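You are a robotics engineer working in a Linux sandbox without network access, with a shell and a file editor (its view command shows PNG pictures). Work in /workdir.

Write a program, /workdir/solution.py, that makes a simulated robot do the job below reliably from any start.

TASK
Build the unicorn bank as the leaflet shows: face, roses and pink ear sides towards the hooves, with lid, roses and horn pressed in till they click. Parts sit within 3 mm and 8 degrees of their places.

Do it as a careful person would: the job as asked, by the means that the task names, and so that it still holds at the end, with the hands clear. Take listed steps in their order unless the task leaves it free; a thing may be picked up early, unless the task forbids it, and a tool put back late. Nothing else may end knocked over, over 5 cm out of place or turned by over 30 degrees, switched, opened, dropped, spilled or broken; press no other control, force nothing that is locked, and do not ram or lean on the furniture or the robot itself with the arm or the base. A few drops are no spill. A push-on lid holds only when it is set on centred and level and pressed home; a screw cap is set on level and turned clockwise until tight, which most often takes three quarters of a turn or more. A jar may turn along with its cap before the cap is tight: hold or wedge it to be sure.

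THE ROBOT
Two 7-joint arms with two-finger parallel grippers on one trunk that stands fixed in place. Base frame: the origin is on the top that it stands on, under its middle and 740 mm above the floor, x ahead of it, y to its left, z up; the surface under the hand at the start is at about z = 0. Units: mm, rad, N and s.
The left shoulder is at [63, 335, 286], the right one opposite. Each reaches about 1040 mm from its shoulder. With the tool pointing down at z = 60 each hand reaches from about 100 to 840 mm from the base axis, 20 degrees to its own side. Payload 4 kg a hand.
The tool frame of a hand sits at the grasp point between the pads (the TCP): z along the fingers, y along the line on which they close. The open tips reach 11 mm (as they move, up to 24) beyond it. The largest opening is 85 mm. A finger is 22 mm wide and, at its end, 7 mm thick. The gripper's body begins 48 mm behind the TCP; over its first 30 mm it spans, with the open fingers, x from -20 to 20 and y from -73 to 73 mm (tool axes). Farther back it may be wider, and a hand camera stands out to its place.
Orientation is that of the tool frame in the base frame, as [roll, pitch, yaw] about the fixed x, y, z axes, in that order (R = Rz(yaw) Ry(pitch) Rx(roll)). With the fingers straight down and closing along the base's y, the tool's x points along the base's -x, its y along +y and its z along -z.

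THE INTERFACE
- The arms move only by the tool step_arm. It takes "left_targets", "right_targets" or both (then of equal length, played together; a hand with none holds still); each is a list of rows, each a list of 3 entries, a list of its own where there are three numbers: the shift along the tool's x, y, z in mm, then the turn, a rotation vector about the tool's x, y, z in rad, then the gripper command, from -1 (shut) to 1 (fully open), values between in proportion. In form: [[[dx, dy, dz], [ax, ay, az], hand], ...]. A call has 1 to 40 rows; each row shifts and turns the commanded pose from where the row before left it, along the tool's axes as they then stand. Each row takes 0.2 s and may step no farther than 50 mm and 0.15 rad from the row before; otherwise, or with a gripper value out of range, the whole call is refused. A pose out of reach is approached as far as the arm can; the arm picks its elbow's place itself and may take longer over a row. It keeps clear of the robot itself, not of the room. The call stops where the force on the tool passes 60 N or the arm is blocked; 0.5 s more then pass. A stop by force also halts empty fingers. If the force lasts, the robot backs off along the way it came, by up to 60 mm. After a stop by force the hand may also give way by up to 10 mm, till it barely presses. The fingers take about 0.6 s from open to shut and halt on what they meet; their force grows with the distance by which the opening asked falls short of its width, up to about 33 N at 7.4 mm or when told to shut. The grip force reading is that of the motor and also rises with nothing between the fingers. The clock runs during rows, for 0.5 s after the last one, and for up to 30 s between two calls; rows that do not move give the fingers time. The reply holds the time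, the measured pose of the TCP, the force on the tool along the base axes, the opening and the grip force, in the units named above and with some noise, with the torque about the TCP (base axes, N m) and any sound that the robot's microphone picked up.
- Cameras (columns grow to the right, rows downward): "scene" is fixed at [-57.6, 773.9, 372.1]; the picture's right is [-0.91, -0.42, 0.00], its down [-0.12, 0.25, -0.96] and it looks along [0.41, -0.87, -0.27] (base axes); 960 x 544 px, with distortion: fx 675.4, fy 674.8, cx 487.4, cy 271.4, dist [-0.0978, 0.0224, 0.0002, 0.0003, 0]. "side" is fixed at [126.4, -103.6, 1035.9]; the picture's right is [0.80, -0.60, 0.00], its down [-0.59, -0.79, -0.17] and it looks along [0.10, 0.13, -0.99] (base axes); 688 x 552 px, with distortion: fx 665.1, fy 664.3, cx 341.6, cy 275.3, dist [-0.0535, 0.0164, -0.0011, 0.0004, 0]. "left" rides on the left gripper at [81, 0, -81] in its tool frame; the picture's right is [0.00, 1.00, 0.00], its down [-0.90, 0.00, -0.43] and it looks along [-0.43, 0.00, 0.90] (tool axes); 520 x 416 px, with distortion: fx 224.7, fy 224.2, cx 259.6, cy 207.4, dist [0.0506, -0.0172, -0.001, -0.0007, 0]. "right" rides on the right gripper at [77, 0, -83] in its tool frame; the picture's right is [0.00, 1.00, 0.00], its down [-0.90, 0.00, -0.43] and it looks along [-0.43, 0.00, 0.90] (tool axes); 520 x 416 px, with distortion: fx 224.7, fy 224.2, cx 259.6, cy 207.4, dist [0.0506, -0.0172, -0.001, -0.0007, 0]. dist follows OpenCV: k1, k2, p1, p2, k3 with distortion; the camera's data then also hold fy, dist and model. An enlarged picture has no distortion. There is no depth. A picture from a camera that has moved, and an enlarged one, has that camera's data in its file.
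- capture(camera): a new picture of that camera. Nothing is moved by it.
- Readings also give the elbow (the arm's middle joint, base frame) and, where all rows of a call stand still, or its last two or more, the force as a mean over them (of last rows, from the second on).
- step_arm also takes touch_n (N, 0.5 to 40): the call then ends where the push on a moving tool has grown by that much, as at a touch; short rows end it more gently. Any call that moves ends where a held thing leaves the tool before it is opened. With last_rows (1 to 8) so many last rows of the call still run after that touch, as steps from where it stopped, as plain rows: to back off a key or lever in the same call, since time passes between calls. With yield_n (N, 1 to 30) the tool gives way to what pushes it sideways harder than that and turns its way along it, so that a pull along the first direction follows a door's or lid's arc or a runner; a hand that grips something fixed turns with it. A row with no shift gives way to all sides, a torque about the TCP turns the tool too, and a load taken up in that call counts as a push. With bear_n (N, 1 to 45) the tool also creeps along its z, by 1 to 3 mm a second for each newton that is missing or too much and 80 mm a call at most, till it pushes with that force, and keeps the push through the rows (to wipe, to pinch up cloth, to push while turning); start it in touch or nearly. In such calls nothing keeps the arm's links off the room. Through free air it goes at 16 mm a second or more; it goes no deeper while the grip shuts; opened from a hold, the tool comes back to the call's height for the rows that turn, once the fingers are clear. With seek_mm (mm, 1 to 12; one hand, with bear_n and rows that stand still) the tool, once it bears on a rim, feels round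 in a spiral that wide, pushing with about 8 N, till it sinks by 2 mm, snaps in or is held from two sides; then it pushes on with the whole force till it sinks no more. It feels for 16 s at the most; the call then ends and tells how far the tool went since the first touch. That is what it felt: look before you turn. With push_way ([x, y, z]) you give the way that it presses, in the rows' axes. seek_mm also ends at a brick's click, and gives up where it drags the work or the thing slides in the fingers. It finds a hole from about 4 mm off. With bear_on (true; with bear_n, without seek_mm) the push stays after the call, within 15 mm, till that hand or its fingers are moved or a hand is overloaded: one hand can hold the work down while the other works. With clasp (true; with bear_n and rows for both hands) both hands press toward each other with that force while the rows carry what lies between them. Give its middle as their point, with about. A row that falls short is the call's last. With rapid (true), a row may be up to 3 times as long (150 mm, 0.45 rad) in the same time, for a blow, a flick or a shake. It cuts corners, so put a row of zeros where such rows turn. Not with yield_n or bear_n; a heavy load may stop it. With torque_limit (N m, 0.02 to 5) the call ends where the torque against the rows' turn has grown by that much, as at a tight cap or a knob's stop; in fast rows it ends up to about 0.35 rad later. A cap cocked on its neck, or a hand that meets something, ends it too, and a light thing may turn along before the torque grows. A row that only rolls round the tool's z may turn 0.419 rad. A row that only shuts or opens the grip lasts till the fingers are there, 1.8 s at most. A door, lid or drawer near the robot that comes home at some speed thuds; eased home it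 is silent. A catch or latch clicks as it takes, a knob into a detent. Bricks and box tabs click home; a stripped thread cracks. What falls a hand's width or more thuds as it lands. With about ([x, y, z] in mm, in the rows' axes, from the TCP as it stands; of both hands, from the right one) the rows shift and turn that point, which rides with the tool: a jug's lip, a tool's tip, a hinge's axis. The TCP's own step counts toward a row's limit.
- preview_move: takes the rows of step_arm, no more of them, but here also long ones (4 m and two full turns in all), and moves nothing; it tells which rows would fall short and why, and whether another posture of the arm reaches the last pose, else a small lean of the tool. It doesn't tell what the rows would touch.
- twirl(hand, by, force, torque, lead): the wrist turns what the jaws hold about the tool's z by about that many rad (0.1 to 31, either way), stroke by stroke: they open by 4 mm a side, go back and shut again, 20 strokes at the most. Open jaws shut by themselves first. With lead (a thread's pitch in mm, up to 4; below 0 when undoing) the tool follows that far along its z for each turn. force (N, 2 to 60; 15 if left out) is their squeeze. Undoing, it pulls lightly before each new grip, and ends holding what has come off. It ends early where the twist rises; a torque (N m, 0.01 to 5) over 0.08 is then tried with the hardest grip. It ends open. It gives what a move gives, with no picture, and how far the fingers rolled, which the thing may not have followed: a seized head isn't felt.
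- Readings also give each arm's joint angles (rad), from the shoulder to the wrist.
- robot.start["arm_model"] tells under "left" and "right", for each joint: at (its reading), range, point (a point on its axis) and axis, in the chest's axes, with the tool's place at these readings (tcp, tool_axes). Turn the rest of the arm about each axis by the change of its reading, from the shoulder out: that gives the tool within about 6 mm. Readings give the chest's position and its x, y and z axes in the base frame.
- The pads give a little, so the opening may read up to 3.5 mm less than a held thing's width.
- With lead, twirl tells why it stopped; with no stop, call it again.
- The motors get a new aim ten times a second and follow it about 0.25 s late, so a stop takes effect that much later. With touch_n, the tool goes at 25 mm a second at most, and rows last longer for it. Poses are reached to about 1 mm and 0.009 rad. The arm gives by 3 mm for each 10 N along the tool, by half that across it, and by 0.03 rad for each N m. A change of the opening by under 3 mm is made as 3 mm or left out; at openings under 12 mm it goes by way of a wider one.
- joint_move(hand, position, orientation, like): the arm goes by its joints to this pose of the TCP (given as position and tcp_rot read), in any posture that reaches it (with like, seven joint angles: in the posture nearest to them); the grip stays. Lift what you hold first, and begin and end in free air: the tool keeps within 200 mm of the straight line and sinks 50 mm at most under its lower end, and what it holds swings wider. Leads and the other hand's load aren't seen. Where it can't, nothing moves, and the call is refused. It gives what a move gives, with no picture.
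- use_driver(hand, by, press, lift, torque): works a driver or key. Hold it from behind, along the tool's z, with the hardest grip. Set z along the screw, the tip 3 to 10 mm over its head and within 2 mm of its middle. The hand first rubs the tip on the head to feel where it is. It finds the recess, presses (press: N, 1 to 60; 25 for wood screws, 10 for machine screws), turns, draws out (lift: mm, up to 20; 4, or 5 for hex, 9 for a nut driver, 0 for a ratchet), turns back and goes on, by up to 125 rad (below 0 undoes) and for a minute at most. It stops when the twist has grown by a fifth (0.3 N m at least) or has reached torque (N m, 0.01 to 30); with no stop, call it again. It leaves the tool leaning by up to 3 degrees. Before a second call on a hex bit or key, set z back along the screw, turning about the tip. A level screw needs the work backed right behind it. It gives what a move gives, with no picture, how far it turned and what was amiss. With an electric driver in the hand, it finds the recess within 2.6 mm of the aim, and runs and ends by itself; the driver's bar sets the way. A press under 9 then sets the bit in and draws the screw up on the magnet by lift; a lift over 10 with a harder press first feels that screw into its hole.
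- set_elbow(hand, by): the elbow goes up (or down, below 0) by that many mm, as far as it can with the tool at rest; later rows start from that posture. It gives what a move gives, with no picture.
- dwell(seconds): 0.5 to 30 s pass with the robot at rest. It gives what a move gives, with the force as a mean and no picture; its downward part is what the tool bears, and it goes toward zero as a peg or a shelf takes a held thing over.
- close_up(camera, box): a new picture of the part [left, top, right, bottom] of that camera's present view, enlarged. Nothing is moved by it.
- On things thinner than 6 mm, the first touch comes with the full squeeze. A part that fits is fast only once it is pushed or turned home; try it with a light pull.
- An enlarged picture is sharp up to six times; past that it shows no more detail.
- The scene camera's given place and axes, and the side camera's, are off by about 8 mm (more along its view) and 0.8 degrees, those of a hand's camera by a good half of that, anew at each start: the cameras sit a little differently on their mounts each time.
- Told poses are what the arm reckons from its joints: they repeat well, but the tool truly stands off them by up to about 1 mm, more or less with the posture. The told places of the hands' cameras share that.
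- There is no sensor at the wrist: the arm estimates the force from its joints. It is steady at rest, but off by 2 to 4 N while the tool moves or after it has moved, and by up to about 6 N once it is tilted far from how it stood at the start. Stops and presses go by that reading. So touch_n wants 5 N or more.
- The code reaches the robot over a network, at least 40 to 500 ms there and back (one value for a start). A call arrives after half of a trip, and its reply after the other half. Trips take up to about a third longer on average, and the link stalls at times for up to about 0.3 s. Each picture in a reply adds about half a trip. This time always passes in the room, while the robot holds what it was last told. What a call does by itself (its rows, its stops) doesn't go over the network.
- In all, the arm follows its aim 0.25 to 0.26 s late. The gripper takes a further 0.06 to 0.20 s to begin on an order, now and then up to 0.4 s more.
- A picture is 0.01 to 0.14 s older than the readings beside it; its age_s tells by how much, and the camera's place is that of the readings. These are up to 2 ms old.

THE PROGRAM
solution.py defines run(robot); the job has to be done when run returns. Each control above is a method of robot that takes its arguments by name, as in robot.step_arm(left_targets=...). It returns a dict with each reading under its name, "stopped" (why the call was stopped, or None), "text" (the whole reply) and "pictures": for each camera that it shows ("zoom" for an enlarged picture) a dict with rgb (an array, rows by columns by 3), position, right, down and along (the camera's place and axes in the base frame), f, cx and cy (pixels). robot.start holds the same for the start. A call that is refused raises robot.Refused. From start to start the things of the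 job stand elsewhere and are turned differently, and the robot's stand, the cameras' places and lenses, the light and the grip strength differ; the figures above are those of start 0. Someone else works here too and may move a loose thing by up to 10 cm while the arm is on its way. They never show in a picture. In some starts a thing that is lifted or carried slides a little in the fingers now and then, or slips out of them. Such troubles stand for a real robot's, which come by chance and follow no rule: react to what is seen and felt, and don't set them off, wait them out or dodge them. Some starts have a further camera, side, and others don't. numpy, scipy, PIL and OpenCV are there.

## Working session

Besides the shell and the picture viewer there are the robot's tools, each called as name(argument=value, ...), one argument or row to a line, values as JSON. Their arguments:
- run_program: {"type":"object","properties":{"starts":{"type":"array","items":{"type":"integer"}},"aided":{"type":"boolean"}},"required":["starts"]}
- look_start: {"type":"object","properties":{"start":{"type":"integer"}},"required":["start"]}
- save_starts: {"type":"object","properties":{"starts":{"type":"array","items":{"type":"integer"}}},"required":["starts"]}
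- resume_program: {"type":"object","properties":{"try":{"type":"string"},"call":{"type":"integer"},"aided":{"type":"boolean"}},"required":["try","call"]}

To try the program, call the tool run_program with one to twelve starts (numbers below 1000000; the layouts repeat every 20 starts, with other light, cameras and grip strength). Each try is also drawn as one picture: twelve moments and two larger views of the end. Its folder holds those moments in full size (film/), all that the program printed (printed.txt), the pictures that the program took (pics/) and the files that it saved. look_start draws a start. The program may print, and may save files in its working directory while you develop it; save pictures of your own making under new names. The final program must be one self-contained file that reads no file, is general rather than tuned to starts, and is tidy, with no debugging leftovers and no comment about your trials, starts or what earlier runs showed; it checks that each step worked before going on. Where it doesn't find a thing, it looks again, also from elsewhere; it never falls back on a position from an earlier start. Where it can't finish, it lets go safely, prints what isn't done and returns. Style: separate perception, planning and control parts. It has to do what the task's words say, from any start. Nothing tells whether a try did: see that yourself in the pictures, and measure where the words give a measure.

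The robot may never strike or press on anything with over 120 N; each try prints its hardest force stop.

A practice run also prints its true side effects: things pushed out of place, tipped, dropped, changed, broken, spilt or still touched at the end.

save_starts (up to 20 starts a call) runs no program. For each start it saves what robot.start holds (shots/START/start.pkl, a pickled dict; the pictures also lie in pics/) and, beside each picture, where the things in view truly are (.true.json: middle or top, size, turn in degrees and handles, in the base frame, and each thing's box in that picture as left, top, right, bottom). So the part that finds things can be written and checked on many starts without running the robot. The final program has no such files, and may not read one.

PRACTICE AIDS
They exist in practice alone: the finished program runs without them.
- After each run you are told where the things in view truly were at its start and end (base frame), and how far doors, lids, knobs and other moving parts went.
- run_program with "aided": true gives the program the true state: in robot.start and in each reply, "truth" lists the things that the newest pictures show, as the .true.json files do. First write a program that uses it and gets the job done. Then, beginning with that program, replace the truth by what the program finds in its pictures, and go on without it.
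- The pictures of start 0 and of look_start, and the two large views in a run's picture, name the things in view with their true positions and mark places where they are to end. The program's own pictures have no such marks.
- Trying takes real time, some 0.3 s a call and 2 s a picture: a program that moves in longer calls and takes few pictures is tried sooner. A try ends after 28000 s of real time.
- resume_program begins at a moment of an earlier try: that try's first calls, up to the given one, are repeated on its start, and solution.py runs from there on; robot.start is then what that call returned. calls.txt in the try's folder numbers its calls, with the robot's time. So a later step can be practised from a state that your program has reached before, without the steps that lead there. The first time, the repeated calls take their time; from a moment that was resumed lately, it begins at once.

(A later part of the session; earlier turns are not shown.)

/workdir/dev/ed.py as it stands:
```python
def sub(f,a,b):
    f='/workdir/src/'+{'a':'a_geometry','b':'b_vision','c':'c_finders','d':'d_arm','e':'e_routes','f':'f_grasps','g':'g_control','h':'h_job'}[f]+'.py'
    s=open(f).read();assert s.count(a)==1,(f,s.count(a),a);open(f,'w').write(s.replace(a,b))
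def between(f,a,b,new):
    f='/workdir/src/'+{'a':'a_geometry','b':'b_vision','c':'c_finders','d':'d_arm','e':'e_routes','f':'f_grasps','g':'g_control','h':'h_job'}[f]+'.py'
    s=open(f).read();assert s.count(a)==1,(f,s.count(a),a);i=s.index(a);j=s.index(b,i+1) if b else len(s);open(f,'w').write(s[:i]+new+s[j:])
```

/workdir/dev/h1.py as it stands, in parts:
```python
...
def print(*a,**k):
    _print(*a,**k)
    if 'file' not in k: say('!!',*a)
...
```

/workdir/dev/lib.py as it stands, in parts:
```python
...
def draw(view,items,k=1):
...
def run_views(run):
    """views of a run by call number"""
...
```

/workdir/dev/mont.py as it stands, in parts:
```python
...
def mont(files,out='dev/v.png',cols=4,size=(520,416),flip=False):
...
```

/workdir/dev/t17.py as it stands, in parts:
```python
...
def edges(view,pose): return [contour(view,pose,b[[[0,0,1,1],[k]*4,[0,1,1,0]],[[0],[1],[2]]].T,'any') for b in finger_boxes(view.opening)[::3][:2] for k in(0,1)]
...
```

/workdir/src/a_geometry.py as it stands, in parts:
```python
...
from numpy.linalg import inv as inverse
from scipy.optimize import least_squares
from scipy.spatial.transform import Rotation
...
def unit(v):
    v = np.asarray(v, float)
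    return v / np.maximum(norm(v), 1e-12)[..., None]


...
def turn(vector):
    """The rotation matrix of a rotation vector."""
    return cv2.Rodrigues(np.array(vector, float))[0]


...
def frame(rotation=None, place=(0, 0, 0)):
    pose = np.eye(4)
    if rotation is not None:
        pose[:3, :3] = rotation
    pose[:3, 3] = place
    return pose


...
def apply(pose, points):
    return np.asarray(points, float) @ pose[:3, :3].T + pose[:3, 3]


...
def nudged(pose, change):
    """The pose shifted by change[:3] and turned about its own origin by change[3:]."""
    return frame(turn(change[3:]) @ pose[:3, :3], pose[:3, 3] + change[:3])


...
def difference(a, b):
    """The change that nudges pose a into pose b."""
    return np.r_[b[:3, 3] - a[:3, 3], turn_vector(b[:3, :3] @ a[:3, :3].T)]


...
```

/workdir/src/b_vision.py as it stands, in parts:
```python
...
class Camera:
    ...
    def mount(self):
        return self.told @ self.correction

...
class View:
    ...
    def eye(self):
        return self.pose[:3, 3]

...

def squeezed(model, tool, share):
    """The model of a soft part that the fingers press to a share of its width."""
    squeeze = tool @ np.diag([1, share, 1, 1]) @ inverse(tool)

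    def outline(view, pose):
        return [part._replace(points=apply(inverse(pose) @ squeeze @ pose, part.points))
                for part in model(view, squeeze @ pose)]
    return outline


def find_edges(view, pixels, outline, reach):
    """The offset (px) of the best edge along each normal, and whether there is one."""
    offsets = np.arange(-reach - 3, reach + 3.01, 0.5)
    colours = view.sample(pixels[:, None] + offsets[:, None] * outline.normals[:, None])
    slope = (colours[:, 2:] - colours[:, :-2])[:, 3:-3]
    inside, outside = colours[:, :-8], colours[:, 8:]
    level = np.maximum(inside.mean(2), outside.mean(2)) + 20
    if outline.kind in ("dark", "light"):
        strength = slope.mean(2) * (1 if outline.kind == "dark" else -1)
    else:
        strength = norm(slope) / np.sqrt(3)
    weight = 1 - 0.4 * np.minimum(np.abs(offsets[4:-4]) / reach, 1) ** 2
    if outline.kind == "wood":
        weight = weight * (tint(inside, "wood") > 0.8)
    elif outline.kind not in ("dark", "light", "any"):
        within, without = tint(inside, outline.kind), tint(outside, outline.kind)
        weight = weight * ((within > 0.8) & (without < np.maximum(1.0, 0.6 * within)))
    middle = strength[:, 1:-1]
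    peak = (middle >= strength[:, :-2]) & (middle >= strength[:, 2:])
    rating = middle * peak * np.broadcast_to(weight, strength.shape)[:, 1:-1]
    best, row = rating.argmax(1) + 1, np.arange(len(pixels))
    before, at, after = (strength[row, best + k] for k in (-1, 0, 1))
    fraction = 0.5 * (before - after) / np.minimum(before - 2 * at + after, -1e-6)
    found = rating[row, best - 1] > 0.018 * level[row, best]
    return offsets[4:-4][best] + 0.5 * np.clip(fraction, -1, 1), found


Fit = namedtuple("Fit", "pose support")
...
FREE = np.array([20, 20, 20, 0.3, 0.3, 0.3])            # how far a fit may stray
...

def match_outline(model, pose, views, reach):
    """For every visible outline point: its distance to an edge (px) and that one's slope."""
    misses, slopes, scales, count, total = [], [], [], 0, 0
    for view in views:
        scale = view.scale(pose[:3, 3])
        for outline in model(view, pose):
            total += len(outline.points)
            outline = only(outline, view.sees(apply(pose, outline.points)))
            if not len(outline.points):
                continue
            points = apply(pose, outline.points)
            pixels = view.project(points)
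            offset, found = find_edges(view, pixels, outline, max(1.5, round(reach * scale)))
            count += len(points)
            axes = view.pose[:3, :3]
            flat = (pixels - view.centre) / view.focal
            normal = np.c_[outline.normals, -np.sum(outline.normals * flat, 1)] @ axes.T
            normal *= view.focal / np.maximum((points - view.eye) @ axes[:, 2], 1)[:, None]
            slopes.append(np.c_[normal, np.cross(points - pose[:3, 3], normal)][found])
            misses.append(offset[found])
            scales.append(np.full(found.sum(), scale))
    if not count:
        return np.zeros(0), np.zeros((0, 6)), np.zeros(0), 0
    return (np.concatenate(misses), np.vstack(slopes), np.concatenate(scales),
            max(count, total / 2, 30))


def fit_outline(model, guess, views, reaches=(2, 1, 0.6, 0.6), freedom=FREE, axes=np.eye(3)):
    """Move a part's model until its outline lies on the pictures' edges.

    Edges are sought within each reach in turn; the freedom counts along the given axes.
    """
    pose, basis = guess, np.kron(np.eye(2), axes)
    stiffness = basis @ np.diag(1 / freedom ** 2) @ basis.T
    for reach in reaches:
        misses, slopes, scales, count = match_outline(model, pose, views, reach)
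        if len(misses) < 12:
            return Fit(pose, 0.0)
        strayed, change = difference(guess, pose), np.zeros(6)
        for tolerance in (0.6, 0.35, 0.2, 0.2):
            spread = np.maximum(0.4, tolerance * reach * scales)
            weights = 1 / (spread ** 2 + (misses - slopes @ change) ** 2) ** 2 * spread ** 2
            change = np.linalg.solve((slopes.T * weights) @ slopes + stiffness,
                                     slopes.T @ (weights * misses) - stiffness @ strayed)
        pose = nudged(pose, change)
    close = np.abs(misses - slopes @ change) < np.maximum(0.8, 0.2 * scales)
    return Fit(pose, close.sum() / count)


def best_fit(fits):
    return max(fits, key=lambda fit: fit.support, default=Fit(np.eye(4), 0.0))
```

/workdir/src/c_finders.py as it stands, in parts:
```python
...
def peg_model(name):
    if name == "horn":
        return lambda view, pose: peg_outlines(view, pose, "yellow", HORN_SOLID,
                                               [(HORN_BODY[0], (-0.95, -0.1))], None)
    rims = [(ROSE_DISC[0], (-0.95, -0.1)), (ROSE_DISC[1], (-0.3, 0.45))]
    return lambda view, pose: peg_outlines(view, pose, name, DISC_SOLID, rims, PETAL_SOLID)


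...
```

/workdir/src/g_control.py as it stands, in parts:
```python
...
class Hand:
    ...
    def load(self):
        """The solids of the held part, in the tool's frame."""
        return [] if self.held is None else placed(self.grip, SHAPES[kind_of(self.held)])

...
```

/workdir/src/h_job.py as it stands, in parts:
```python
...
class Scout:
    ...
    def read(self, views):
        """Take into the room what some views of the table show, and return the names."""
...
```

View /workdir/runs/027_start9/film.png

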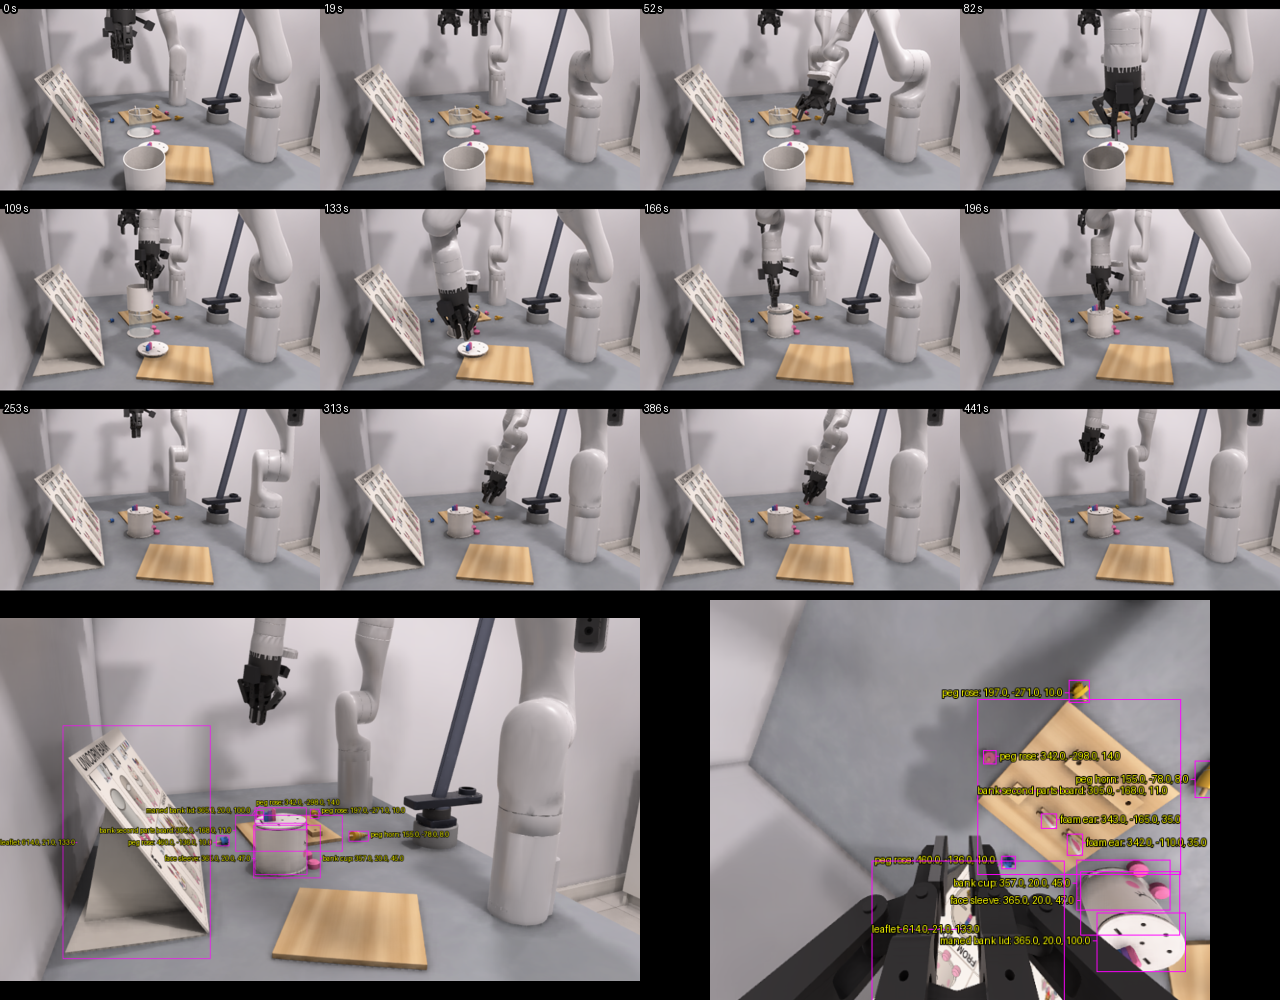

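```bash
cd /workdir && tail -5 runs/027_start9/trace.txt | cut -c1-250; cat dev/route.py; ls runs/027_start9 | head -20; sed -n 136,153p runs/027_start9/calls.txt | cut -c1-150; cat > dev/t30.py <<'EOF'
from lib import *
V=run_views('/workdir/runs/027_start9')
print(sorted(V))
mont([cv2.imread(V[k].file) for k in (139,141,144,152)],2,640)
EOF
cat dev/mont.py; python3 dev/t30.py
```

```text
  File "solution.py", line 1718, in swing_to
    raise Trouble(f"the {self.side} arm stopped on its way: {reply['stopped']}")
<run_path>.Trouble: the right arm stopped on its way: stopped (right hand): the held thing left the tool; the commanded pose is now the measured one

 237 end [965s]
from lib import *
ad,sol,sph,(start,tools,costs,opening,lift),near=pickle.load(open(sys.argv[1]+'/route.pkl','rb'))
arm=Arm.__new__(Arm);arm.__dict__=ad;sol=[Solid(*s) for s in sol];near=[Solid(*s) for s in near]
r=Router(arm,sol,opening,[]);r.spheres=sph
P,W=posture_costs(arm,tools,sol,lift);H=hand_costs(tools,opening,near+column_of(arm),lift)
i=(W.min(1)+H+costs).argmin();print('start',start,r.clearance(start[None]),'\n',tools[i],W[i].min(),H[i])
for h in (0,lift):
    p,e,s=arm.postures(raised(tools[i:i+1],h));k=np.argsort(-s[0])[:3];print(p[0,k],s[0,k],e[0,k])
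    for so in sol:
        g=gaps(limb_spheres(arm,e[0,k],(raised(tools[i],h)[:3,3]-310*tools[i,:3,2])),[so]).min(-1)
        if g.min()<5: print('  limb',so.pose[:3,3],so.half,g)
for so in near:
    g=min(gaps(carried(tools[i:i+1],sp),[so]).min() for sp in (HAND_BODY,finger_points(opening)))
    if g<3: print('  hand',so.pose[:3,3],so.half,so.radius,g)
goal=arm.exact(P[i,W[i].argmin()],raised(tools[i],lift));print(goal,r.clearance(np.linspace(start,goal,12)),r.route(start,goal))
D=r.detours(start,goal);print(len(D),[(r.passable(start,d),r.passable(d,goal)) for d in D])
q=np.linspace(start,goal,12);T,e,w=arm.place(q);print(T[:,:3,3].round().T,w.round().T)
for so in sol:
    g=min(gaps(carried(T,sph),[so]).min(),gaps(limb_spheres(arm,e,w),[so]).min())
    if g<3: print('  hit',so.pose[:3,3],so.half,so.radius,g)
calls.txt
film
film.png
log.pkl
pics
printed.txt
route152.pkl
route153.pkl
route154.pkl
route155.pkl
route156.pkl
route157.pkl
route158.pkl
route159.pkl
route160.pkl
route161.pkl
route162.pkl
route163.pkl
route164.pkl
route165.pkl
136 267.3 s close_up
137 274.1 s joint_move
138 288.8 s joint_move
139 288.9 s close_up
140 299.1 s joint_move
141 299.3 s close_up
142 303.2 s step_arm
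143 312.8 s joint_move
144 312.9 s close_up
145 315.1 s step_arm
146 316.7 s step_arm
147 318.6 s step_arm
148 319.6 s step_arm
149 320.6 s step_arm
150 322.2 s step_arm
151 323.5 s step_arm
152 323.6 s close_up
153 325.7 s close_up
import sys,glob,cv2,numpy as np
def mont(files,out='dev/v.png',cols=4,size=(520,416),flip=False):
    ims=[]
    for f in files:
        im=cv2.imread(f) if isinstance(f,str) else f
        s=min(size[0]/im.shape[1],size[1]/im.shape[0]); 
        if abs(s-1)>.03: im=cv2.resize(im,None,fx=s,fy=s,interpolation=cv2.INTER_AREA)
        t=np.zeros((size[1],size[0],3),np.uint8); im=im[:size[1],:size[0]]; t[:im.shape[0],:im.shape[1]]=im
        if isinstance(f,str): cv2.putText(t,f.split('/')[-1][:-4],(2,12),0,.45,(0,255,0),1)
        ims.append(t)
    while len(ims)%cols: ims.append(np.zeros_like(ims[0]))
    cv2.imwrite(out,np.vstack([np.hstack(ims[i:i+cols]) for i in range(0,len(ims),cols)]))
if __name__=='__main__':
    cols=int(sys.argv[1]); w=int(sys.argv[2]); mont(sys.argv[3:],cols=cols,size=(w,int(w*.8)))
[4, 5, 9, 10, 12, 13, 16, 18, 20, 22, 24, 26, 28, 31, 43, 46, 48, 60, 62, 65, 77, 81, 83, 96, 114, 116, 118, 121, 124, 127, 128, 132, 133, 135, 136, 139, 141, 144, 152, 153, 154, 155, 156, 157, 158, 159, 160, 161, 162, 163, 164, 165, 166, 167, 168, 169, 170, 171, 172, 173, 174, 175, 176, 177, 178, 179, 180, 181, 182, 183, 184, 185, 186, 187, 188, 189, 190, 191, 192, 193, 194, 195, 196, 197, 198, 199, 200, 201, 202, 203, 204, 205, 206, 207, 208, 209, 210, 211, 212, 213, 214, 215, 216, 217, 218, 219, 220, 221, 222, 223, 224, 225, 226, 227, 228, 229, 230, 231, 232, 233, 234, 235]Traceback (most recent call last):
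  File "/workdir/dev/t30.py", line 4, in <module>
    mont([cv2.imread(V[k].file) for k in (139,141,144,152)],2,640)
    ~~~~^^^^^^^^^^^^^^^^^^^^^^^^^^^^^^^^^^^^^^^^^^^^^^^^^^^^^^^^^^
  File "/workdir/dev/mont.py", line 12, in mont
    cv2.imwrite(out,np.vstack([np.hstack(ims[i:i+cols]) for i in range(0,len(ims),cols)]))
    ~~~~~~~~~~~^^^^^^^^^^^^^^^^^^^^^^^^^^^^^^^^^^^^^^^^^^^^^^^^^^^^^^^^^^^^^^^^^^^^^^^^^^^
cv2.error: OpenCV(4.12.0) :-1: error: (-5:Bad argument) in function 'imwrite'
> Overload resolution failed:
>  - Expected 'filename' to be a str or path-like object
>  - Expected 'filename' to be a str or path-like object
```

```bash
cd /workdir && sed -i "s/mont(\[cv2.imread(V\[k\].file) for k in (139,141,144,152)\],2,640)/mont([V[k].file for k in (139,141,144,152)],cols=4,size=(330,264))/; /^print(sorted/d" dev/t30.py && python3 dev/t30.py; sed -i "s#open(sys.argv\[1\]+'/route.pkl','rb')#open(sys.argv[1],'rb')#" dev/route.py; python3 dev/route.py runs/027_start9/route152.pkl 2>&1 | cut -c1-200 | head -30; nproc; uptime
```

```text
start [-1.211 -0.511 -2.398  2.403  0.066  0.513 -2.585] [32.288] 
 [[  0.96   -0.013   0.278 160.926]
 [ -0.014  -1.     -0.      0.443]
 [  0.278  -0.004  -0.96   19.714]
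 [  0.      0.      0.      1.   ]] 0.9099803308816155 inf
[[ 0.696  1.315 -1.461  2.231 -1.642 -1.604  0.225]
 [-2.446 -1.315  1.68   2.231 -1.642 -1.604  0.225]
 [-2.404 -1.127  1.872  2.231 -1.689 -1.347  0.249]] [0.3 0.3 0.3] [[370.973 -73.733 391.969]
 [370.973 -73.733 391.969]
 [339.708 -79.194 466.404]]
[[ 0.664  1.21  -1.584  2.2   -1.79  -1.641  0.287]
 [-2.478 -1.21   1.558  2.2   -1.79  -1.641  0.287]
 [-2.461 -1.019  1.744  2.2   -1.844 -1.392  0.349]] [0.331 0.331 0.331] [[ 368.68   -92.301  434.242]
 [ 368.68   -92.301  434.242]
 [ 337.002 -109.341  506.305]]
  hand [   0.    0. -100.] [2000. 2000.  100.] 0.0 -5.305946350097656
  hand [ 0.   0.  67.5] [97.5 45.  67.5] 0.0 -29.04003143310547
[ 1.526  0.489  0.004  2.216  0.611  0.502 -2.084] [32.288 40.    40.    40.    40.    40.    40.    40.    27.472 21.633 13.244 -6.874] [array([ 0.157, -0.011, -1.197,  2.309,  0.339,  0.507, -2.335]
25 [(np.True_, np.True_), (np.True_, np.True_), (np.True_, np.True_), (np.True_, np.True_), (np.True_, np.True_), (np.True_, np.True_), (np.True_, np.True_), (np.True_, np.False_), (np.True_, np.True_
[[ 180.  188.  188.  184.  179.  174.  169.  164.  158.  155.  155.  161.]
 [-149. -113.  -82.  -58.  -40.  -26.  -15.   -6.   -0.    2.    1.    0.]
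 [  85.  121.  156.  185.  204.  211.  205.  187.  160.  129.   99.   75.]] [[  91.   75.   66.   66.   75.   89.  105.  116.  120.  114.   98.   75.]
 [ -66.  -75.  -88. -102. -112. -115. -107.  -90.  -67.  -42.  -18.    1.]
 [ 369.  406.  440.  467.  486.  495.  493.  481.  460.  433.  402.  372.]]
  hit [ 0.   0.  67.5] [97.5 45.  67.5] 0.0 -6.8742523193359375
2
 10:32:01 up  2:52,  0 users,  load average: 0.48, 0.31, 0.35
```

View /workdir/dev/v.png

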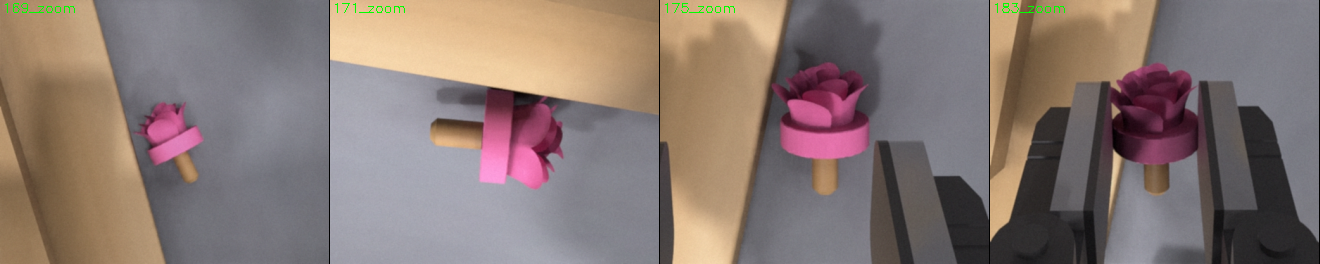

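```bash
cd /workdir && cat > dev/t30.py <<'EOF'
from lib import *
run='/workdir/runs/027_start9'
V=run_views(run);S=pickle.load(open(run+'/states.pkl','rb'))
st=[x for l,x in S if l=='lay_down'][0];grip=st['hands'][1][5];v=V[152];g=v.tool@grip;ims=[]
for share in (1,.95,.9,.87):
    m=squeezed(peg_model('pink'),v.tool,share)
    f=fit_outline(m,g,[v],(3,2,1.5,1,.6,.6));d=difference(grip,inverse(v.tool)@f.pose);print(share,d[:3],np.degrees(d[3:]),f.support)
    if share in(1,.87): ims.append(draw(v,[(m,f.pose)],2)[100:700,250:850])
ims.append(draw(v,[(peg_model('pink'),g)],2)[100:700,250:850])
mont(ims,cols=3,size=(430,430))
EOF
python3 dev/t30.py
```

```text
1 [-3.173 -0.296  3.476] [10.908  0.536  2.385] 0.8285714285714286
0.95 [ 0.186 -0.249 -0.538] [9.548 0.057 1.995] 0.7375
0.9 [ 2.83   0.035 -3.399] [-6.129  1.29  -0.877] 0.6219512195121951
0.87 [ 10.37   -0.197 -11.311] [-6.511  3.14  -2.775] 0.6617647058823529
```

View /workdir/dev/v.png

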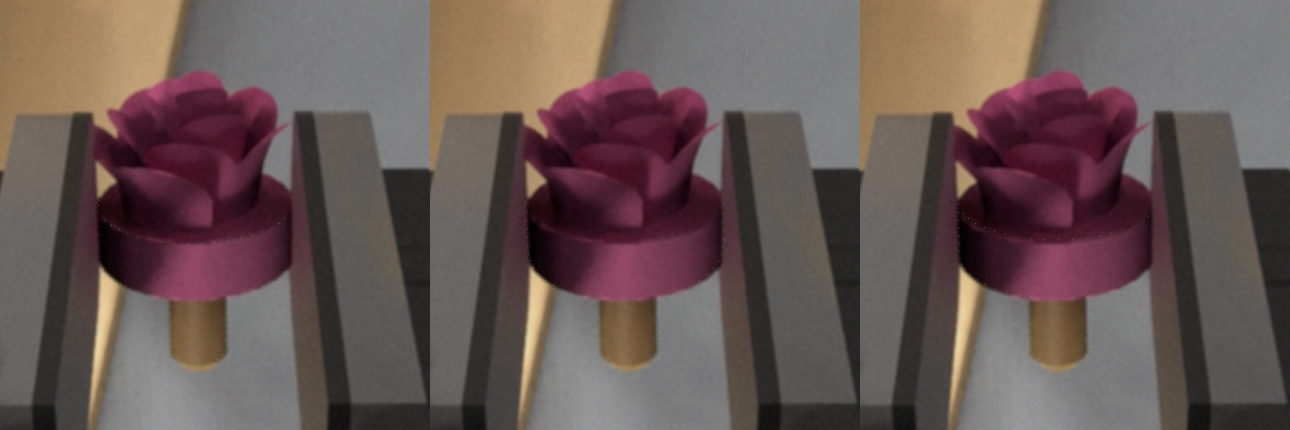

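```bash
cd /workdir && python3 - <<'EOF'
import sys;sys.path.insert(0,'dev')
from ed import *
between('b','def squeezed','def find_edges','''def squeezed(pose, way, share):
    """The pose of a soft part that is pressed to a share of its width along some way."""
    return frame((np.eye(3) + (share - 1) * np.outer(way, way)) @ pose[:3, :3], pose[:3, 3])


''')
sub('b','def match_outline(model, pose, views, reach):','def match_outline(model, pose, views, reach, way):')
sub('b','''    """For every visible outline point: its distance to an edge (px) and that one's slope."""''','''    """For every visible outline point: its distance to an edge (px), and how that changes as
    the part shifts, turns, and spreads along some way."""''')
sub('b','''            slopes.append(np.c_[normal, np.cross(points - pose[:3, 3], normal)][found])
''','''            arms = points - pose[:3, 3]
            slopes.append(np.c_[normal, np.cross(arms, normal), (arms @ way) * (normal @ way)][found])
''')
sub('b','np.zeros((0, 6))','np.zeros((0, 7))')
between('b','def fit_outline','def best_fit','''def fit_outline(model, guess, views, reaches=(2, 1, 0.6, 0.6), freedom=FREE, axes=np.eye(3),
                squeeze=None):
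    """Move a part's model until its outline lies on the pictures' edges.

    Edges are sought within each reach in turn.  The freedom counts along the given axes;
    along their y, a soft part is thought to be pressed to the share given as squeeze.
    """
    pose, share, way = guess, squeeze or 1.0, axes[:, 1]
    basis = block_diag(axes, axes, 1)
    stiffness = basis @ np.diag(np.r_[freedom, 0.02 if squeeze else 1e-6] ** -2.0) @ basis.T
    for reach in reaches:
        misses, slopes, scales, count = match_outline(model, squeezed(pose, way, share), views,
                                                      reach, way)
        if len(misses) < 12:
            return Fit(pose, 0.0)
        strayed, change = np.r_[difference(guess, pose), share - (squeeze or 1)], np.zeros(7)
        for tolerance in (0.6, 0.35, 0.2, 0.2):
            spread = np.maximum(0.4, tolerance * reach * scales)
            weights = 1 / (spread ** 2 + (misses - slopes @ change) ** 2) ** 2 * spread ** 2
            change = np.linalg.solve((slopes.T * weights) @ slopes + stiffness,
                                     slopes.T @ (weights * misses) - stiffness @ strayed)
        pose, share = nudged(pose, change[:6]), share * (1 + change[6])
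    close = np.abs(misses - slopes @ change) < np.maximum(0.8, 0.2 * scales)
    globals()['SHARE']=share
    return Fit(pose, close.sum() / count)


''')
sub('a','from scipy.optimize','from scipy.linalg import block_diag\nfrom scipy.optimize')
EOF
ls runs; grep -l -i "rose\|pink\|blue" runs/02[0-6]*/printed.txt; for r in runs/02[2-6]*; do echo $r; grep -i -n "held\|grip" $r/printed.txt | head -8 | cut -c1-200; done
```

```text
002_start17
003_start17
004_start17
005_start17
006_start17
007_start0
007_start1
007_start2
007_start3
007_start4
007_start5
007_start6
007_start7
007_start8
007_start9
008_start0
009_start0
009_start1
010_start12
010_start16
010_start18
010_start2
010_start4
010_start5
010_start7
010_start9
011_start5
012_start17
013_start17
014_start17
014_start9
015_start17
015_start9
016_start17
017_start17
018_start17
019_start17
020_start17
021_start17
022_start17
023_start17
024_start17
025_start17
026_start17
027_start9
runs/020_start17/printed.txt
runs/022_start17/printed.txt
runs/023_start17/printed.txt
runs/025_start17/printed.txt
runs/022_start17
runs/023_start17
runs/024_start17
runs/025_start17
runs/026_start17
```

```bash
cd /workdir && for r in runs/020* runs/022* runs/023* ; do echo $r; ls $r; cut -c1-170 $r/printed.txt | grep -v "^ *$" | tail -22; done 2>&1 | head -100
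```

```text
runs/020_start17
calls.txt
film
film.png
log.pkl
pics
printed.txt
route.pkl
solution.py
lid 109 [338.84  80.41  94.67] yaw -87.9 tilt 0.1 0.98
pink 112 [203.785 -13.201   9.733] [ 0.879 -0.476 -0.028] 0.66
pink 114 [204.152 -13.16   10.374] [ 0.884 -0.466 -0.017] 0.66
pink 117 [204.187 -13.19    9.43 ] [ 0.886 -0.463  0.039] 0.56
[[ -0.686  -0.242   0.686 -15.536]
 [ -0.171   0.97    0.171  -3.872]
 [ -0.707   0.     -0.707  20.311]
 [  0.      0.      0.      1.   ]] [[ -0.65    0.463  -0.602 221.626]
 [  0.34    0.886   0.315 -22.305]
 [  0.679  -0.     -0.734  26.214]
 [  0.      0.      0.      1.   ]]
Traceback (most recent call last):
  File "solution.py", line 1531, in run
    tool=hand.travel(room,P[name]@G,0,60,34,[name]);g=inverse(P[name])@tool
  File "solution.py", line 1428, in travel
    raise Trouble(f"no clear way for the {self.side} hand")
<run_path>.Trouble: no clear way for the left hand
runs/022_start17
calls.txt
film
film.png
log.pkl
pics
printed.txt
route.pkl
solution.py
pink 130 [204.575 -13.481   9.66 ] [ 0.883 -0.464  0.075] 0.96
pink 133 [204.563 -13.81    9.976] [ 0.876 -0.475  0.079] 0.85
(45, 1) [ 37. -16.  77.] 2.1821649537126113 [inf]
(45, -1) [-68.  29. -37.] 2.0753570109627537 [inf]
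(55, 1) [ 26. -11.  84.] 2.1941907063999393 [inf]
(55, -1) [-59.  25. -48.] 2.167318402544417 [inf]
(65, 1) [15. -6. 89.] 2.3182008875470457 [inf]
(65, -1) [-48.  20. -58.] 2.31815611469047 [inf]
(75, 1) [ 3. -1. 90.] 2.4516659127358 [inf]
(75, -1) [-36.  15. -66.] 2.4516659127358 [inf]
(90, 1) [-15.   6.  88.] 3.3607381965665457 [inf]
(90, -1) [-15.   6. -74.] inf [inf]
Traceback (most recent call last):
  File "solution.py", line 1540, in run
    tool=hand.travel(room,P[name]@G,np.array(c),60,30,[name]);g=inverse(P[name])@tool;print(g)
  File "solution.py", line 1429, in travel
    raise Trouble(f"no clear way for the {self.side} hand")
<run_path>.Trouble: no clear way for the left hand
runs/023_start17
calls.txt
film
film.png
log.pkl
pics
printed.txt
route.pkl
solution.py
state123.pkl
state139.pkl
state142.pkl
state150.pkl
state189.pkl
 [-3.148  2.353  8.184]] 0.69
blue 148 [315.593 105.1    97.598] [-0.     0.001  1.   ] 0.0
blue 150 [315.593 105.1    97.598] [-0.     0.001  1.   ] 0.0
[ 0. -0.  3.]
[ 1.5 -2.   0. ]
156 26.48017600597494 [ 1.3 -1.6  0.2] None
158 24.180176005974957 [ 1.4 -1.6  1.4] None
160 21.880176005974945 [ 1.5 -1.7  1.4] None
162 19.680176005974957 [ 1.4 -2.1  0.7] None
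164 17.680176005974957 [ 1.2 -0.9  0.6] None
166 15.680176005974957 [ 0.7 -1.8  0.7] None
168 13.680176005974957 [ 1.2 -1.1  1.9] None
170 11.280176005974951 [ 1.2 -1.2  1.5] None
172 9.280176005974951 [ 2.5 -1.5  0.9] None
174 7.080176005974948 [ 2.6 -1.9  1.1] None
176 5.080176005974948 [ 1.9 -1.5  1.2] None
178 2.98017600597494 [ 2.2 -1.2  0.7] None
180 0.5801760059749483 [ 1.5 -1.6 -0.2] None
182 -0.41982399402505166 [ 1.4 -1.5  3. ] None
blue 186 [315.593 105.1    97.598] [-0.     0.001  1.   ] 0.0
blue 189 [315.593 105.1    97.598] [-0.     0.001  1.   ] 0.0
[ 0. -0.  3.]
```

```bash
cd /workdir && cut -c1-170 runs/023_start17/printed.txt | head -30;  cut -c1-170 runs/025_start17/printed.txt | head -30; cat > dev/t31.py <<'EOF'
from lib import *
for run in ('023','024','025'):
    try: V=run_views(f'/workdir/runs/{run}_start17')
    except Exception as e: print(run,e);continue
    print(run,[(k,round(v.opening,1)) for k,v in V.items()])
EOF
python3 dev/t31.py
```

```text
lid 109 [339.02  80.44  94.62] yaw -87.9 tilt 0.0 0.98
blue 112 [179.831 215.204   9.152] [-0.168 -0.983  0.072] 0.84
blue 114 [179.746 214.929   9.993] [-0.168 -0.983  0.076] 0.99
blue 117 [180.042 214.933  10.181] [-0.167 -0.983  0.079] 0.94
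(45, 1) [  1.  74. -37.] 2.0795158192406893 [1.669]
(45, -1) [ -0. -40.  77.] 2.139231065420891 [1.961]
(55, 1) [  1.  64. -48.] 2.13077805415542 [1.952]
(55, -1) [ -0. -29.  84.] 2.170060816896566 [1.952]
(65, 1) [  1.  53. -58.] 2.2265845853779123 [3.528]
(65, -1) [ -0. -16.  89.] 2.226598275221346 [3.528]
(75, 1) [  0.  39. -66.] 2.3146019538642983 [inf]
(75, -1) [-0. -3. 90.] 2.3146019538642983 [inf]
(90, 1) [  0.  16. -74.] inf [inf]
(90, -1) [ 0. 16. 88.] 2.7842190656456616 [inf]
[[ 0.007  1.    -0.007  0.173]
 [ 0.707 -0.01  -0.707 16.789]
 [-0.707  0.    -0.707 19.789]
 [ 0.     0.     0.     1.   ]]
gate 120 [-0.07  -0.017 -0.049  0.015  0.085 -0.006] 0.82
True [-0.056  0.607 -0.281  0.001 -0.001  0.004]
width 19.9 25.2 [ 0.2 -0.6 -1.8]
in hand 126 19.9 25.2 [[-0.017 -0.055  0.02 ]
 [-2.789  2.356  8.223]] 0.78
in hand 128 19.9 25.3 [[-0.017 -0.051  0.019]
 [-2.748  2.417  8.597]] 0.76
   refused joint_move it found no way there; nothing moved {'hand': 'left', 'position': [304.3807166689261, 93.06914533229693, 179.2783413335782], 'like': [1.005164762322
   refused joint_move it found no way there; nothing moved {'hand': 'left', 'position': [304.3807166689261, 93.06914533229693, 179.2783413335782], 'like': [1.333431333505
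   refused joint_move it found no way there; nothing moved {'hand': 'left', 'position': [307.88084605793034, 90.57819969314117, 179.28065115340803], 'like': [1.2460948361
   refused joint_move it found no way there; nothing moved {'hand': 'left', 'position': [307.88084605793034, 90.57819969314117, 179.28065115340803], 'like': [0.9664680582
   refused joint_move it found no way there; nothing moved {'hand': 'left', 'position': [311.9064158690627, 89.07803089241088, 179.28223774837545], 'like': [1.15078083940
in hand 141 20.4 27.5 [ 2.417  0.519 -2.146] [-0.078  0.022  0.997] 0.89
lid 142 [339.38  80.65  94.76] yaw -87.9 tilt 0.1 0.99
lined [ 0.189  0.22   0.043  0.001  0.006 -0.002]
in hand 145 20.4 27.5 [-0.813 -0.723  0.296] [-0.007 -0.003  1.   ] 0.86
True [ 0.563 -0.912 12.2  ] [3.7 0.5 3.7] 20.4
True [ 0.461 -0.907  9.8  ] [ 4.  -0.3  4. ] 20.4
True [ 0.762 -0.816  7.6  ] [ 3.3 -0.5  4.4] 20.4
True [ 0.186 -0.092  5.401] [ 3.5 -0.5  4.2] 20.4
in hand 154 20.4 27.1 [-0.084 -1.407 -0.438] [0.017 0.013 1.   ] 0.57
released [ 5.823 -5.608 -0.439] [0.008 0.018 1.   ] 0.5957446808510638
blue 161 [309.753 100.549  90.584] [0.035 0.053 0.998] 0.72
blue 163 [310.152 100.837  91.095] [0.047 0.062 0.997] 0.4
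[ 4.257 -5.969 -3.668]
[ 2.1 -1.5 -0.3]
169 22.64 [ 2.6 -1.7 -0.1] None
171 20.74 [ 2.2 -2.   0.9] None
173 19.74 [ 2.5 -1.6  0.9] None
175 17.34 [ 1.4 -1.9  1.2] None
177 16.54 [ 1.6 -1.8  3.9] None
179 16.44 [ 1.3 -1.6  6.1] None
181 16.14 [ 0.7 -1.1 11. ] None
183 15.94 [ 1.5 -1.1 12.7] None
   # 184 step_arm ['heard: snap']
185 15.14 [ 0.7 -0.6 13.5] None
187 15.04 [ 0.4  0.1 18.1] None
189 14.94 [ 0.6  1.1 22.3] None
191 15.04 [ 0.2  1.4 24.6] None
193 14.94 [-0.3  1.  29. ] None
blue 197 [310.152 100.837  91.095] [0.047 0.062 0.997] 0.0
blue 199 [315.887 105.384  94.636] [-0.004  0.022  1.   ] 0.56
023 [(109, 84.8), (112, 84.8), (114, 84.8), (117, 84.8), (120, 32.5), (126, 19.9), (128, 19.9), (131, 19.9), (132, 19.9), (139, 20.4), (142, 20.4), (148, 85.1), (150, 85.1), (186, 84.8), (189, 84.8)]
024 [Errno 2] No such file or directory: '/workdir/runs/024_start17/log.pkl'
025 [(141, 20.4), (142, 20.4), (145, 20.4), (154, 20.4), (157, 26.9), (161, 85.1), (163, 85.1), (197, 84.8), (199, 84.8)]
```

```bash
cd /workdir && cat > dev/t31.py <<'EOF'
from lib import *
G=np.array([[0.007,1,-0.007,0.173],[0.707,-0.01,-0.707,16.789],[-0.707,0,-0.707,19.789],[0,0,0,1]]);grip=inverse(G)
def show(v,name,grip,tag):
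    g=v.tool@grip
    for sq in (v.opening/22,v.opening/20):
        f=fit_outline(peg_model(name),g,[v],(3,2,1.5,1,.6,.6,.6),FREE,v.tool[:3,:3],min(1,sq));p=inverse(v.tool)@f.pose
        tip=apply(p,-11*Z)-apply(grip,-11*Z);s=unit(apply(grip,-5*Z)-v.camera.mount[:3,3]);d=difference(grip,p)
        print(tag,v.opening,'share0 %.3f -> %.3f'%(sq,SHARE),'tip along %.2f up %.2f y %.2f'%(tip@s,tip@np.cross(Y,s),tip[1]),'origin along %.2f up %.2f'%(d[:3]@s,d[:3]@np.cross(Y,s)),np.degrees(d[3:]).round(1),round(f.support,2))
for run,ks in (('023',(126,128,131,139)),('025',(141,145))):
    V=run_views(f'/workdir/runs/{run}_start17')
    for k in ks: show(V[k],'blue',grip,f'{run}/{k}')
run='/workdir/runs/027_start9'
V=run_views(run);S=pickle.load(open(run+'/states.pkl','rb'))
st=[x for l,x in S if l=='lay_down'][0]
for k in(152,153,200): show(V[k],'pink',st['hands'][1][5],k)
V=run_views(f'/workdir/runs/025_start17');mont([V[k].file for k in (141,145,154)],cols=3,size=(430,344))
EOF
python3 dev/t31.py
```

```text
Traceback (most recent call last):
  File "/workdir/dev/t31.py", line 11, in <module>
    for k in ks: show(V[k],'blue',grip,f'{run}/{k}')
                 ~~~~^^^^^^^^^^^^^^^^^^^^^^^^^^^^^^^
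  File "/workdir/dev/t31.py", line 8, in show
    print(tag,v.opening,'share0 %.3f -> %.3f'%(sq,SHARE),'tip along %.2f up %.2f y %.2f'%(tip@s,tip@np.cross(Y,s),tip[1]),'origin along %.2f up %.2f'%(d[:3]@s,d[:3]@np.cross(Y,s)),np.degrees(d[3:]).round(1),round(f.support,2))
                                                  ^^^^^
NameError: name 'SHARE' is not defined. Did you mean: 'SHAPES'?
```

View /workdir/dev/v.png

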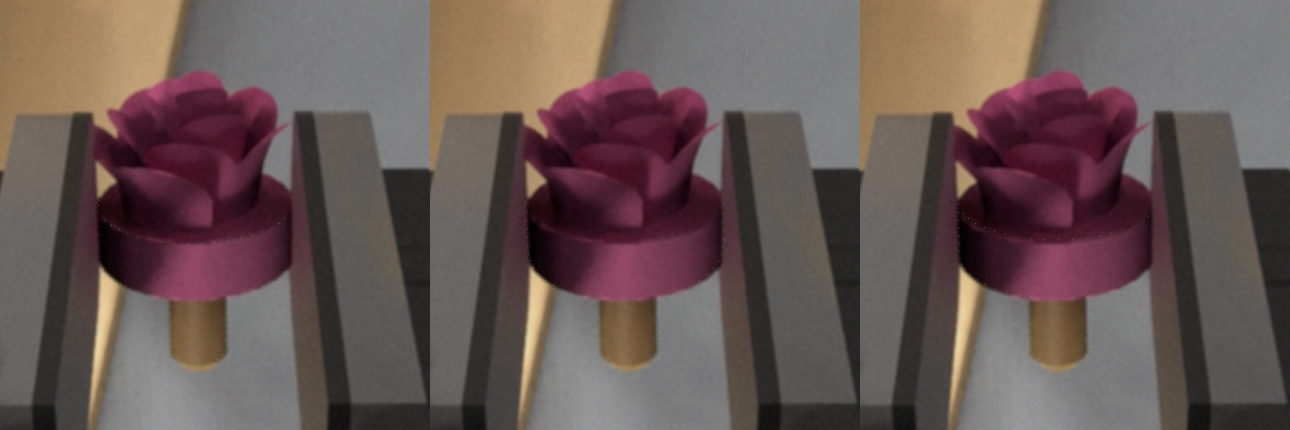

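```bash
cd /workdir && sed -i 's/^def show/SHARE=0\ndef show/' dev/t31.py && sed -i 's/^V=run_views(f.*$/V=run_views("\/workdir\/runs\/023_start17");W=run_views("\/workdir\/runs\/025_start17");mont([V[126].file,V[139].file,W[145].file],cols=3,size=(430,344))/' dev/t31.py && python3 dev/t31.py
```

```text
023/126 19.9 share0 0.905 -> 0.000 tip along 1.91 up 1.22 y 3.09 origin along 1.72 up 1.31 [-0.1 -0.7  6.9] 0.99
023/126 19.9 share0 0.995 -> 0.000 tip along 3.77 up 1.27 y 3.11 origin along 3.68 up 1.32 [-6.2 -0.6  0.2] 0.95
023/128 19.9 share0 0.905 -> 0.000 tip along 2.28 up 1.46 y 3.13 origin along 2.10 up 1.54 [ 3.4 -0.5 10.2] 0.99
023/128 19.9 share0 0.995 -> 0.000 tip along 4.25 up 1.56 y 3.16 origin along 4.20 up 1.59 [-2.4 -0.2  3.5] 0.93
023/131 19.9 share0 0.905 -> 0.000 tip along 0.61 up 1.09 y 3.21 origin along 0.45 up 1.17 [-0.1 -0.6  7. ] 0.84
023/131 19.9 share0 0.995 -> 0.000 tip along 3.44 up 1.23 y 3.21 origin along 3.44 up 1.25 [ 6.8  0.5 12.1] 0.88
023/139 20.4 share0 0.927 -> 0.000 tip along 0.37 up 1.52 y 3.09 origin along 0.17 up 1.60 [-11.9  -1.5  -5.8] 0.96
023/139 20.4 share0 1.020 -> 0.000 tip along 2.65 up 1.59 y 3.17 origin along 2.61 up 1.63 [-10.2  -0.5  -4. ] 0.94
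025/141 20.4 share0 0.927 -> 0.000 tip along 1.34 up 1.63 y 3.31 origin along 1.18 up 1.70 [-9.8 -1.2 -3.5] 0.93
025/141 20.4 share0 1.020 -> 0.000 tip along 3.06 up 1.67 y 3.34 origin along 2.94 up 1.72 [-7.5 -0.9 -1.8] 0.9
025/145 20.4 share0 0.927 -> 0.000 tip along 0.89 up 1.07 y 2.91 origin along 0.68 up 1.16 [-6.8 -1.3  0.1] 0.85
025/145 20.4 share0 1.020 -> 0.000 tip along 4.34 up 1.20 y 3.02 origin along 4.31 up 1.24 [-6.3 -0.3  0.5] 0.86
152 19.2 share0 0.873 -> 0.000 tip along -4.72 up -0.03 y -0.13 origin along -4.94 up -0.14 [0.1 1.3 0.5] 0.65
152 19.2 share0 0.960 -> 0.000 tip along 3.33 up 0.04 y -0.17 origin along 3.16 up -0.04 [ 0.8  1.  -0.5] 0.75
153 19.2 share0 0.873 -> 0.000 tip along -11.72 up 0.62 y -0.02 origin along -12.39 up 0.25 [8.8 3.9 1. ] 0.6
153 19.2 share0 0.960 -> 0.000 tip along -3.00 up 0.24 y -0.11 origin along -3.37 up 0.05 [-6.   2.2 -2. ] 0.81
200 19.2 share0 0.873 -> 0.000 tip along -6.54 up -0.08 y -0.38 origin along -6.67 up -0.14 [7.1 0.8 1.9] 0.74
200 19.2 share0 0.960 -> 0.000 tip along 0.76 up -0.45 y -0.50 origin along 1.03 up -0.32 [-14.   -1.6  -3.4] 0.83
```

View /workdir/dev/v.png

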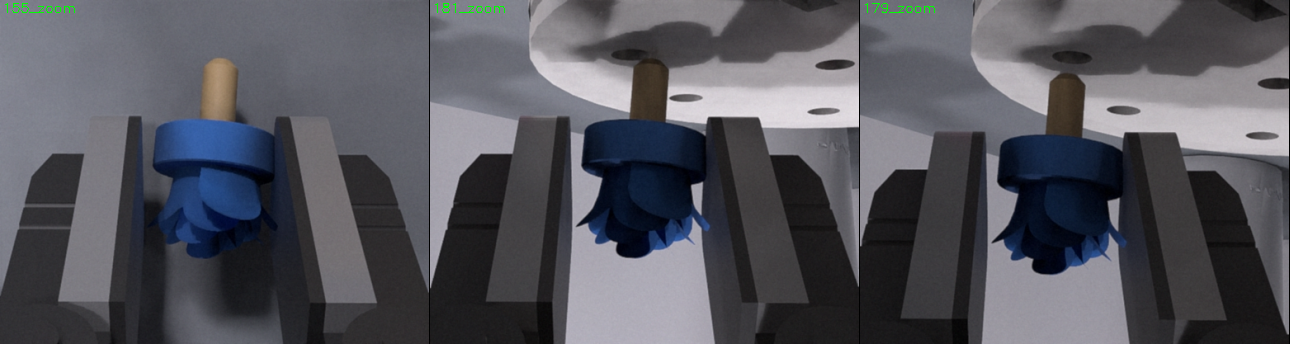

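```bash
cd /workdir && cat > dev/t31.py <<'EOF'
from lib import *
import lib
G=np.array([[0.007,1,-0.007,0.173],[0.707,-0.01,-0.707,16.789],[-0.707,0,-0.707,19.789],[0,0,0,1]]);grip=inverse(G)
src=open('/workdir/src/b_vision.py').read();i=src.index('def fit_outline');exec(src[i:src.index('def best_fit')].replace('0.02 if squeeze','SD if squeeze'),lib.__dict__)
def show(v,name,grip,tag):
    g=v.tool@grip;out=[]
    for sq,sd in ((.9,.3),(.97,.3)):
        lib.SD=sd
        f=lib.fit_outline(peg_model(name),g,[v],(3,2,1.5,1,.6,.6,.4,.4),FREE,v.tool[:3,:3],sq);p=inverse(v.tool)@f.pose
        tip=apply(p,-11*Z)-apply(grip,-11*Z);s=unit(apply(grip,-5*Z)-v.camera.mount[:3,3]);d=difference(grip,p)
        out.append('%.3f'%(lib.SHARE)+' along %.2f up %.2f y %.2f '%(tip@s,tip@np.cross(Y,s),tip[1])+str(np.degrees(d[3:]).round(1))+' %.2f'%f.support)
    print(tag,v.opening,' | '.join(out));return draw(v,[(lambda vv,pp:[o._replace(points=apply(inverse(pp)@squeezed(pp,v.tool[:3,1],lib.SHARE),o.points)) for o in peg_model(name)(vv,squeezed(pp,v.tool[:3,1],lib.SHARE))],f.pose)],2)
ims=[]
for run,ks in (('023',(126,128,131,139)),('025',(141,145))):
    V=run_views(f'/workdir/runs/{run}_start17')
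    for k in ks: ims.append(show(V[k],'blue',grip,f'{run}/{k}'))
run='/workdir/runs/027_start9'
V=run_views(run);S=pickle.load(open(run+'/states.pkl','rb'))
st=[x for l,x in S if l=='lay_down'][0]
for k in(152,153,200): show(V[k],'pink',st['hands'][1][5],k)
mont([ims[i][100:560,330:740] for i in (0,3,5)],cols=3,size=(410,460))
EOF
python3 dev/t31.py
```

```text
023/126 19.9 0.931 along 2.51 up 1.22 y 3.10 [ 3.2 -0.5 10.2] 1.00 | 0.930 along 2.40 up 1.24 y 3.11 [ 0.7 -0.5  7.7] 1.00
023/128 19.9 0.934 along 2.93 up 1.48 y 3.17 [-3.1 -0.8  3.6] 0.99 | 0.932 along 2.84 up 1.48 y 3.15 [-5.4 -1.   1.1] 0.99
023/131 19.9 0.914 along 1.16 up 1.10 y 3.20 [ 6.6 -0.3 13.5] 0.95 | 0.899 along -0.88 up 1.00 y 3.12 [-17.3  -2.4 -10.7] 0.85
023/139 20.4 0.919 along -1.31 up 1.36 y 3.07 [-10.6  -2.4  -3.8] 0.88 | 0.918 along -1.45 up 1.35 y 3.06 [-1.1 -2.   6. ] 0.87
025/141 20.4 0.931 along 0.13 up 1.57 y 3.39 [-12.1  -1.7  -5.9] 0.87 | 0.946 along 1.75 up 1.62 y 3.35 [-16.8  -1.9 -11.4] 0.96
025/145 20.4 0.937 along 1.48 up 1.10 y 2.94 [-2.9 -0.8  4.3] 0.96 | 0.932 along 1.26 up 1.09 y 2.93 [-7.2 -1.2  0. ] 0.93
152 19.2 1.016 along 5.91 up -0.06 y -0.17 [-9.1  0.3 -3.4] 0.82 | 1.022 along 6.51 up -0.08 y -0.20 [-0.5  0.1 -1. ] 0.87
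153 19.2 1.011 along 4.96 up -0.19 y -0.16 [ 6.1 -0.3  1. ] 0.84 | 1.031 along 6.42 up -0.21 y -0.18 [-1.6 -0.5 -1. ] 0.79
200 19.2 0.962 along -0.27 up -0.44 y -0.46 [10.7 -1.4  3.3] 0.89 | 0.973 along 0.73 up -0.50 y -0.49 [-12.6  -1.9  -3.1] 0.89
```

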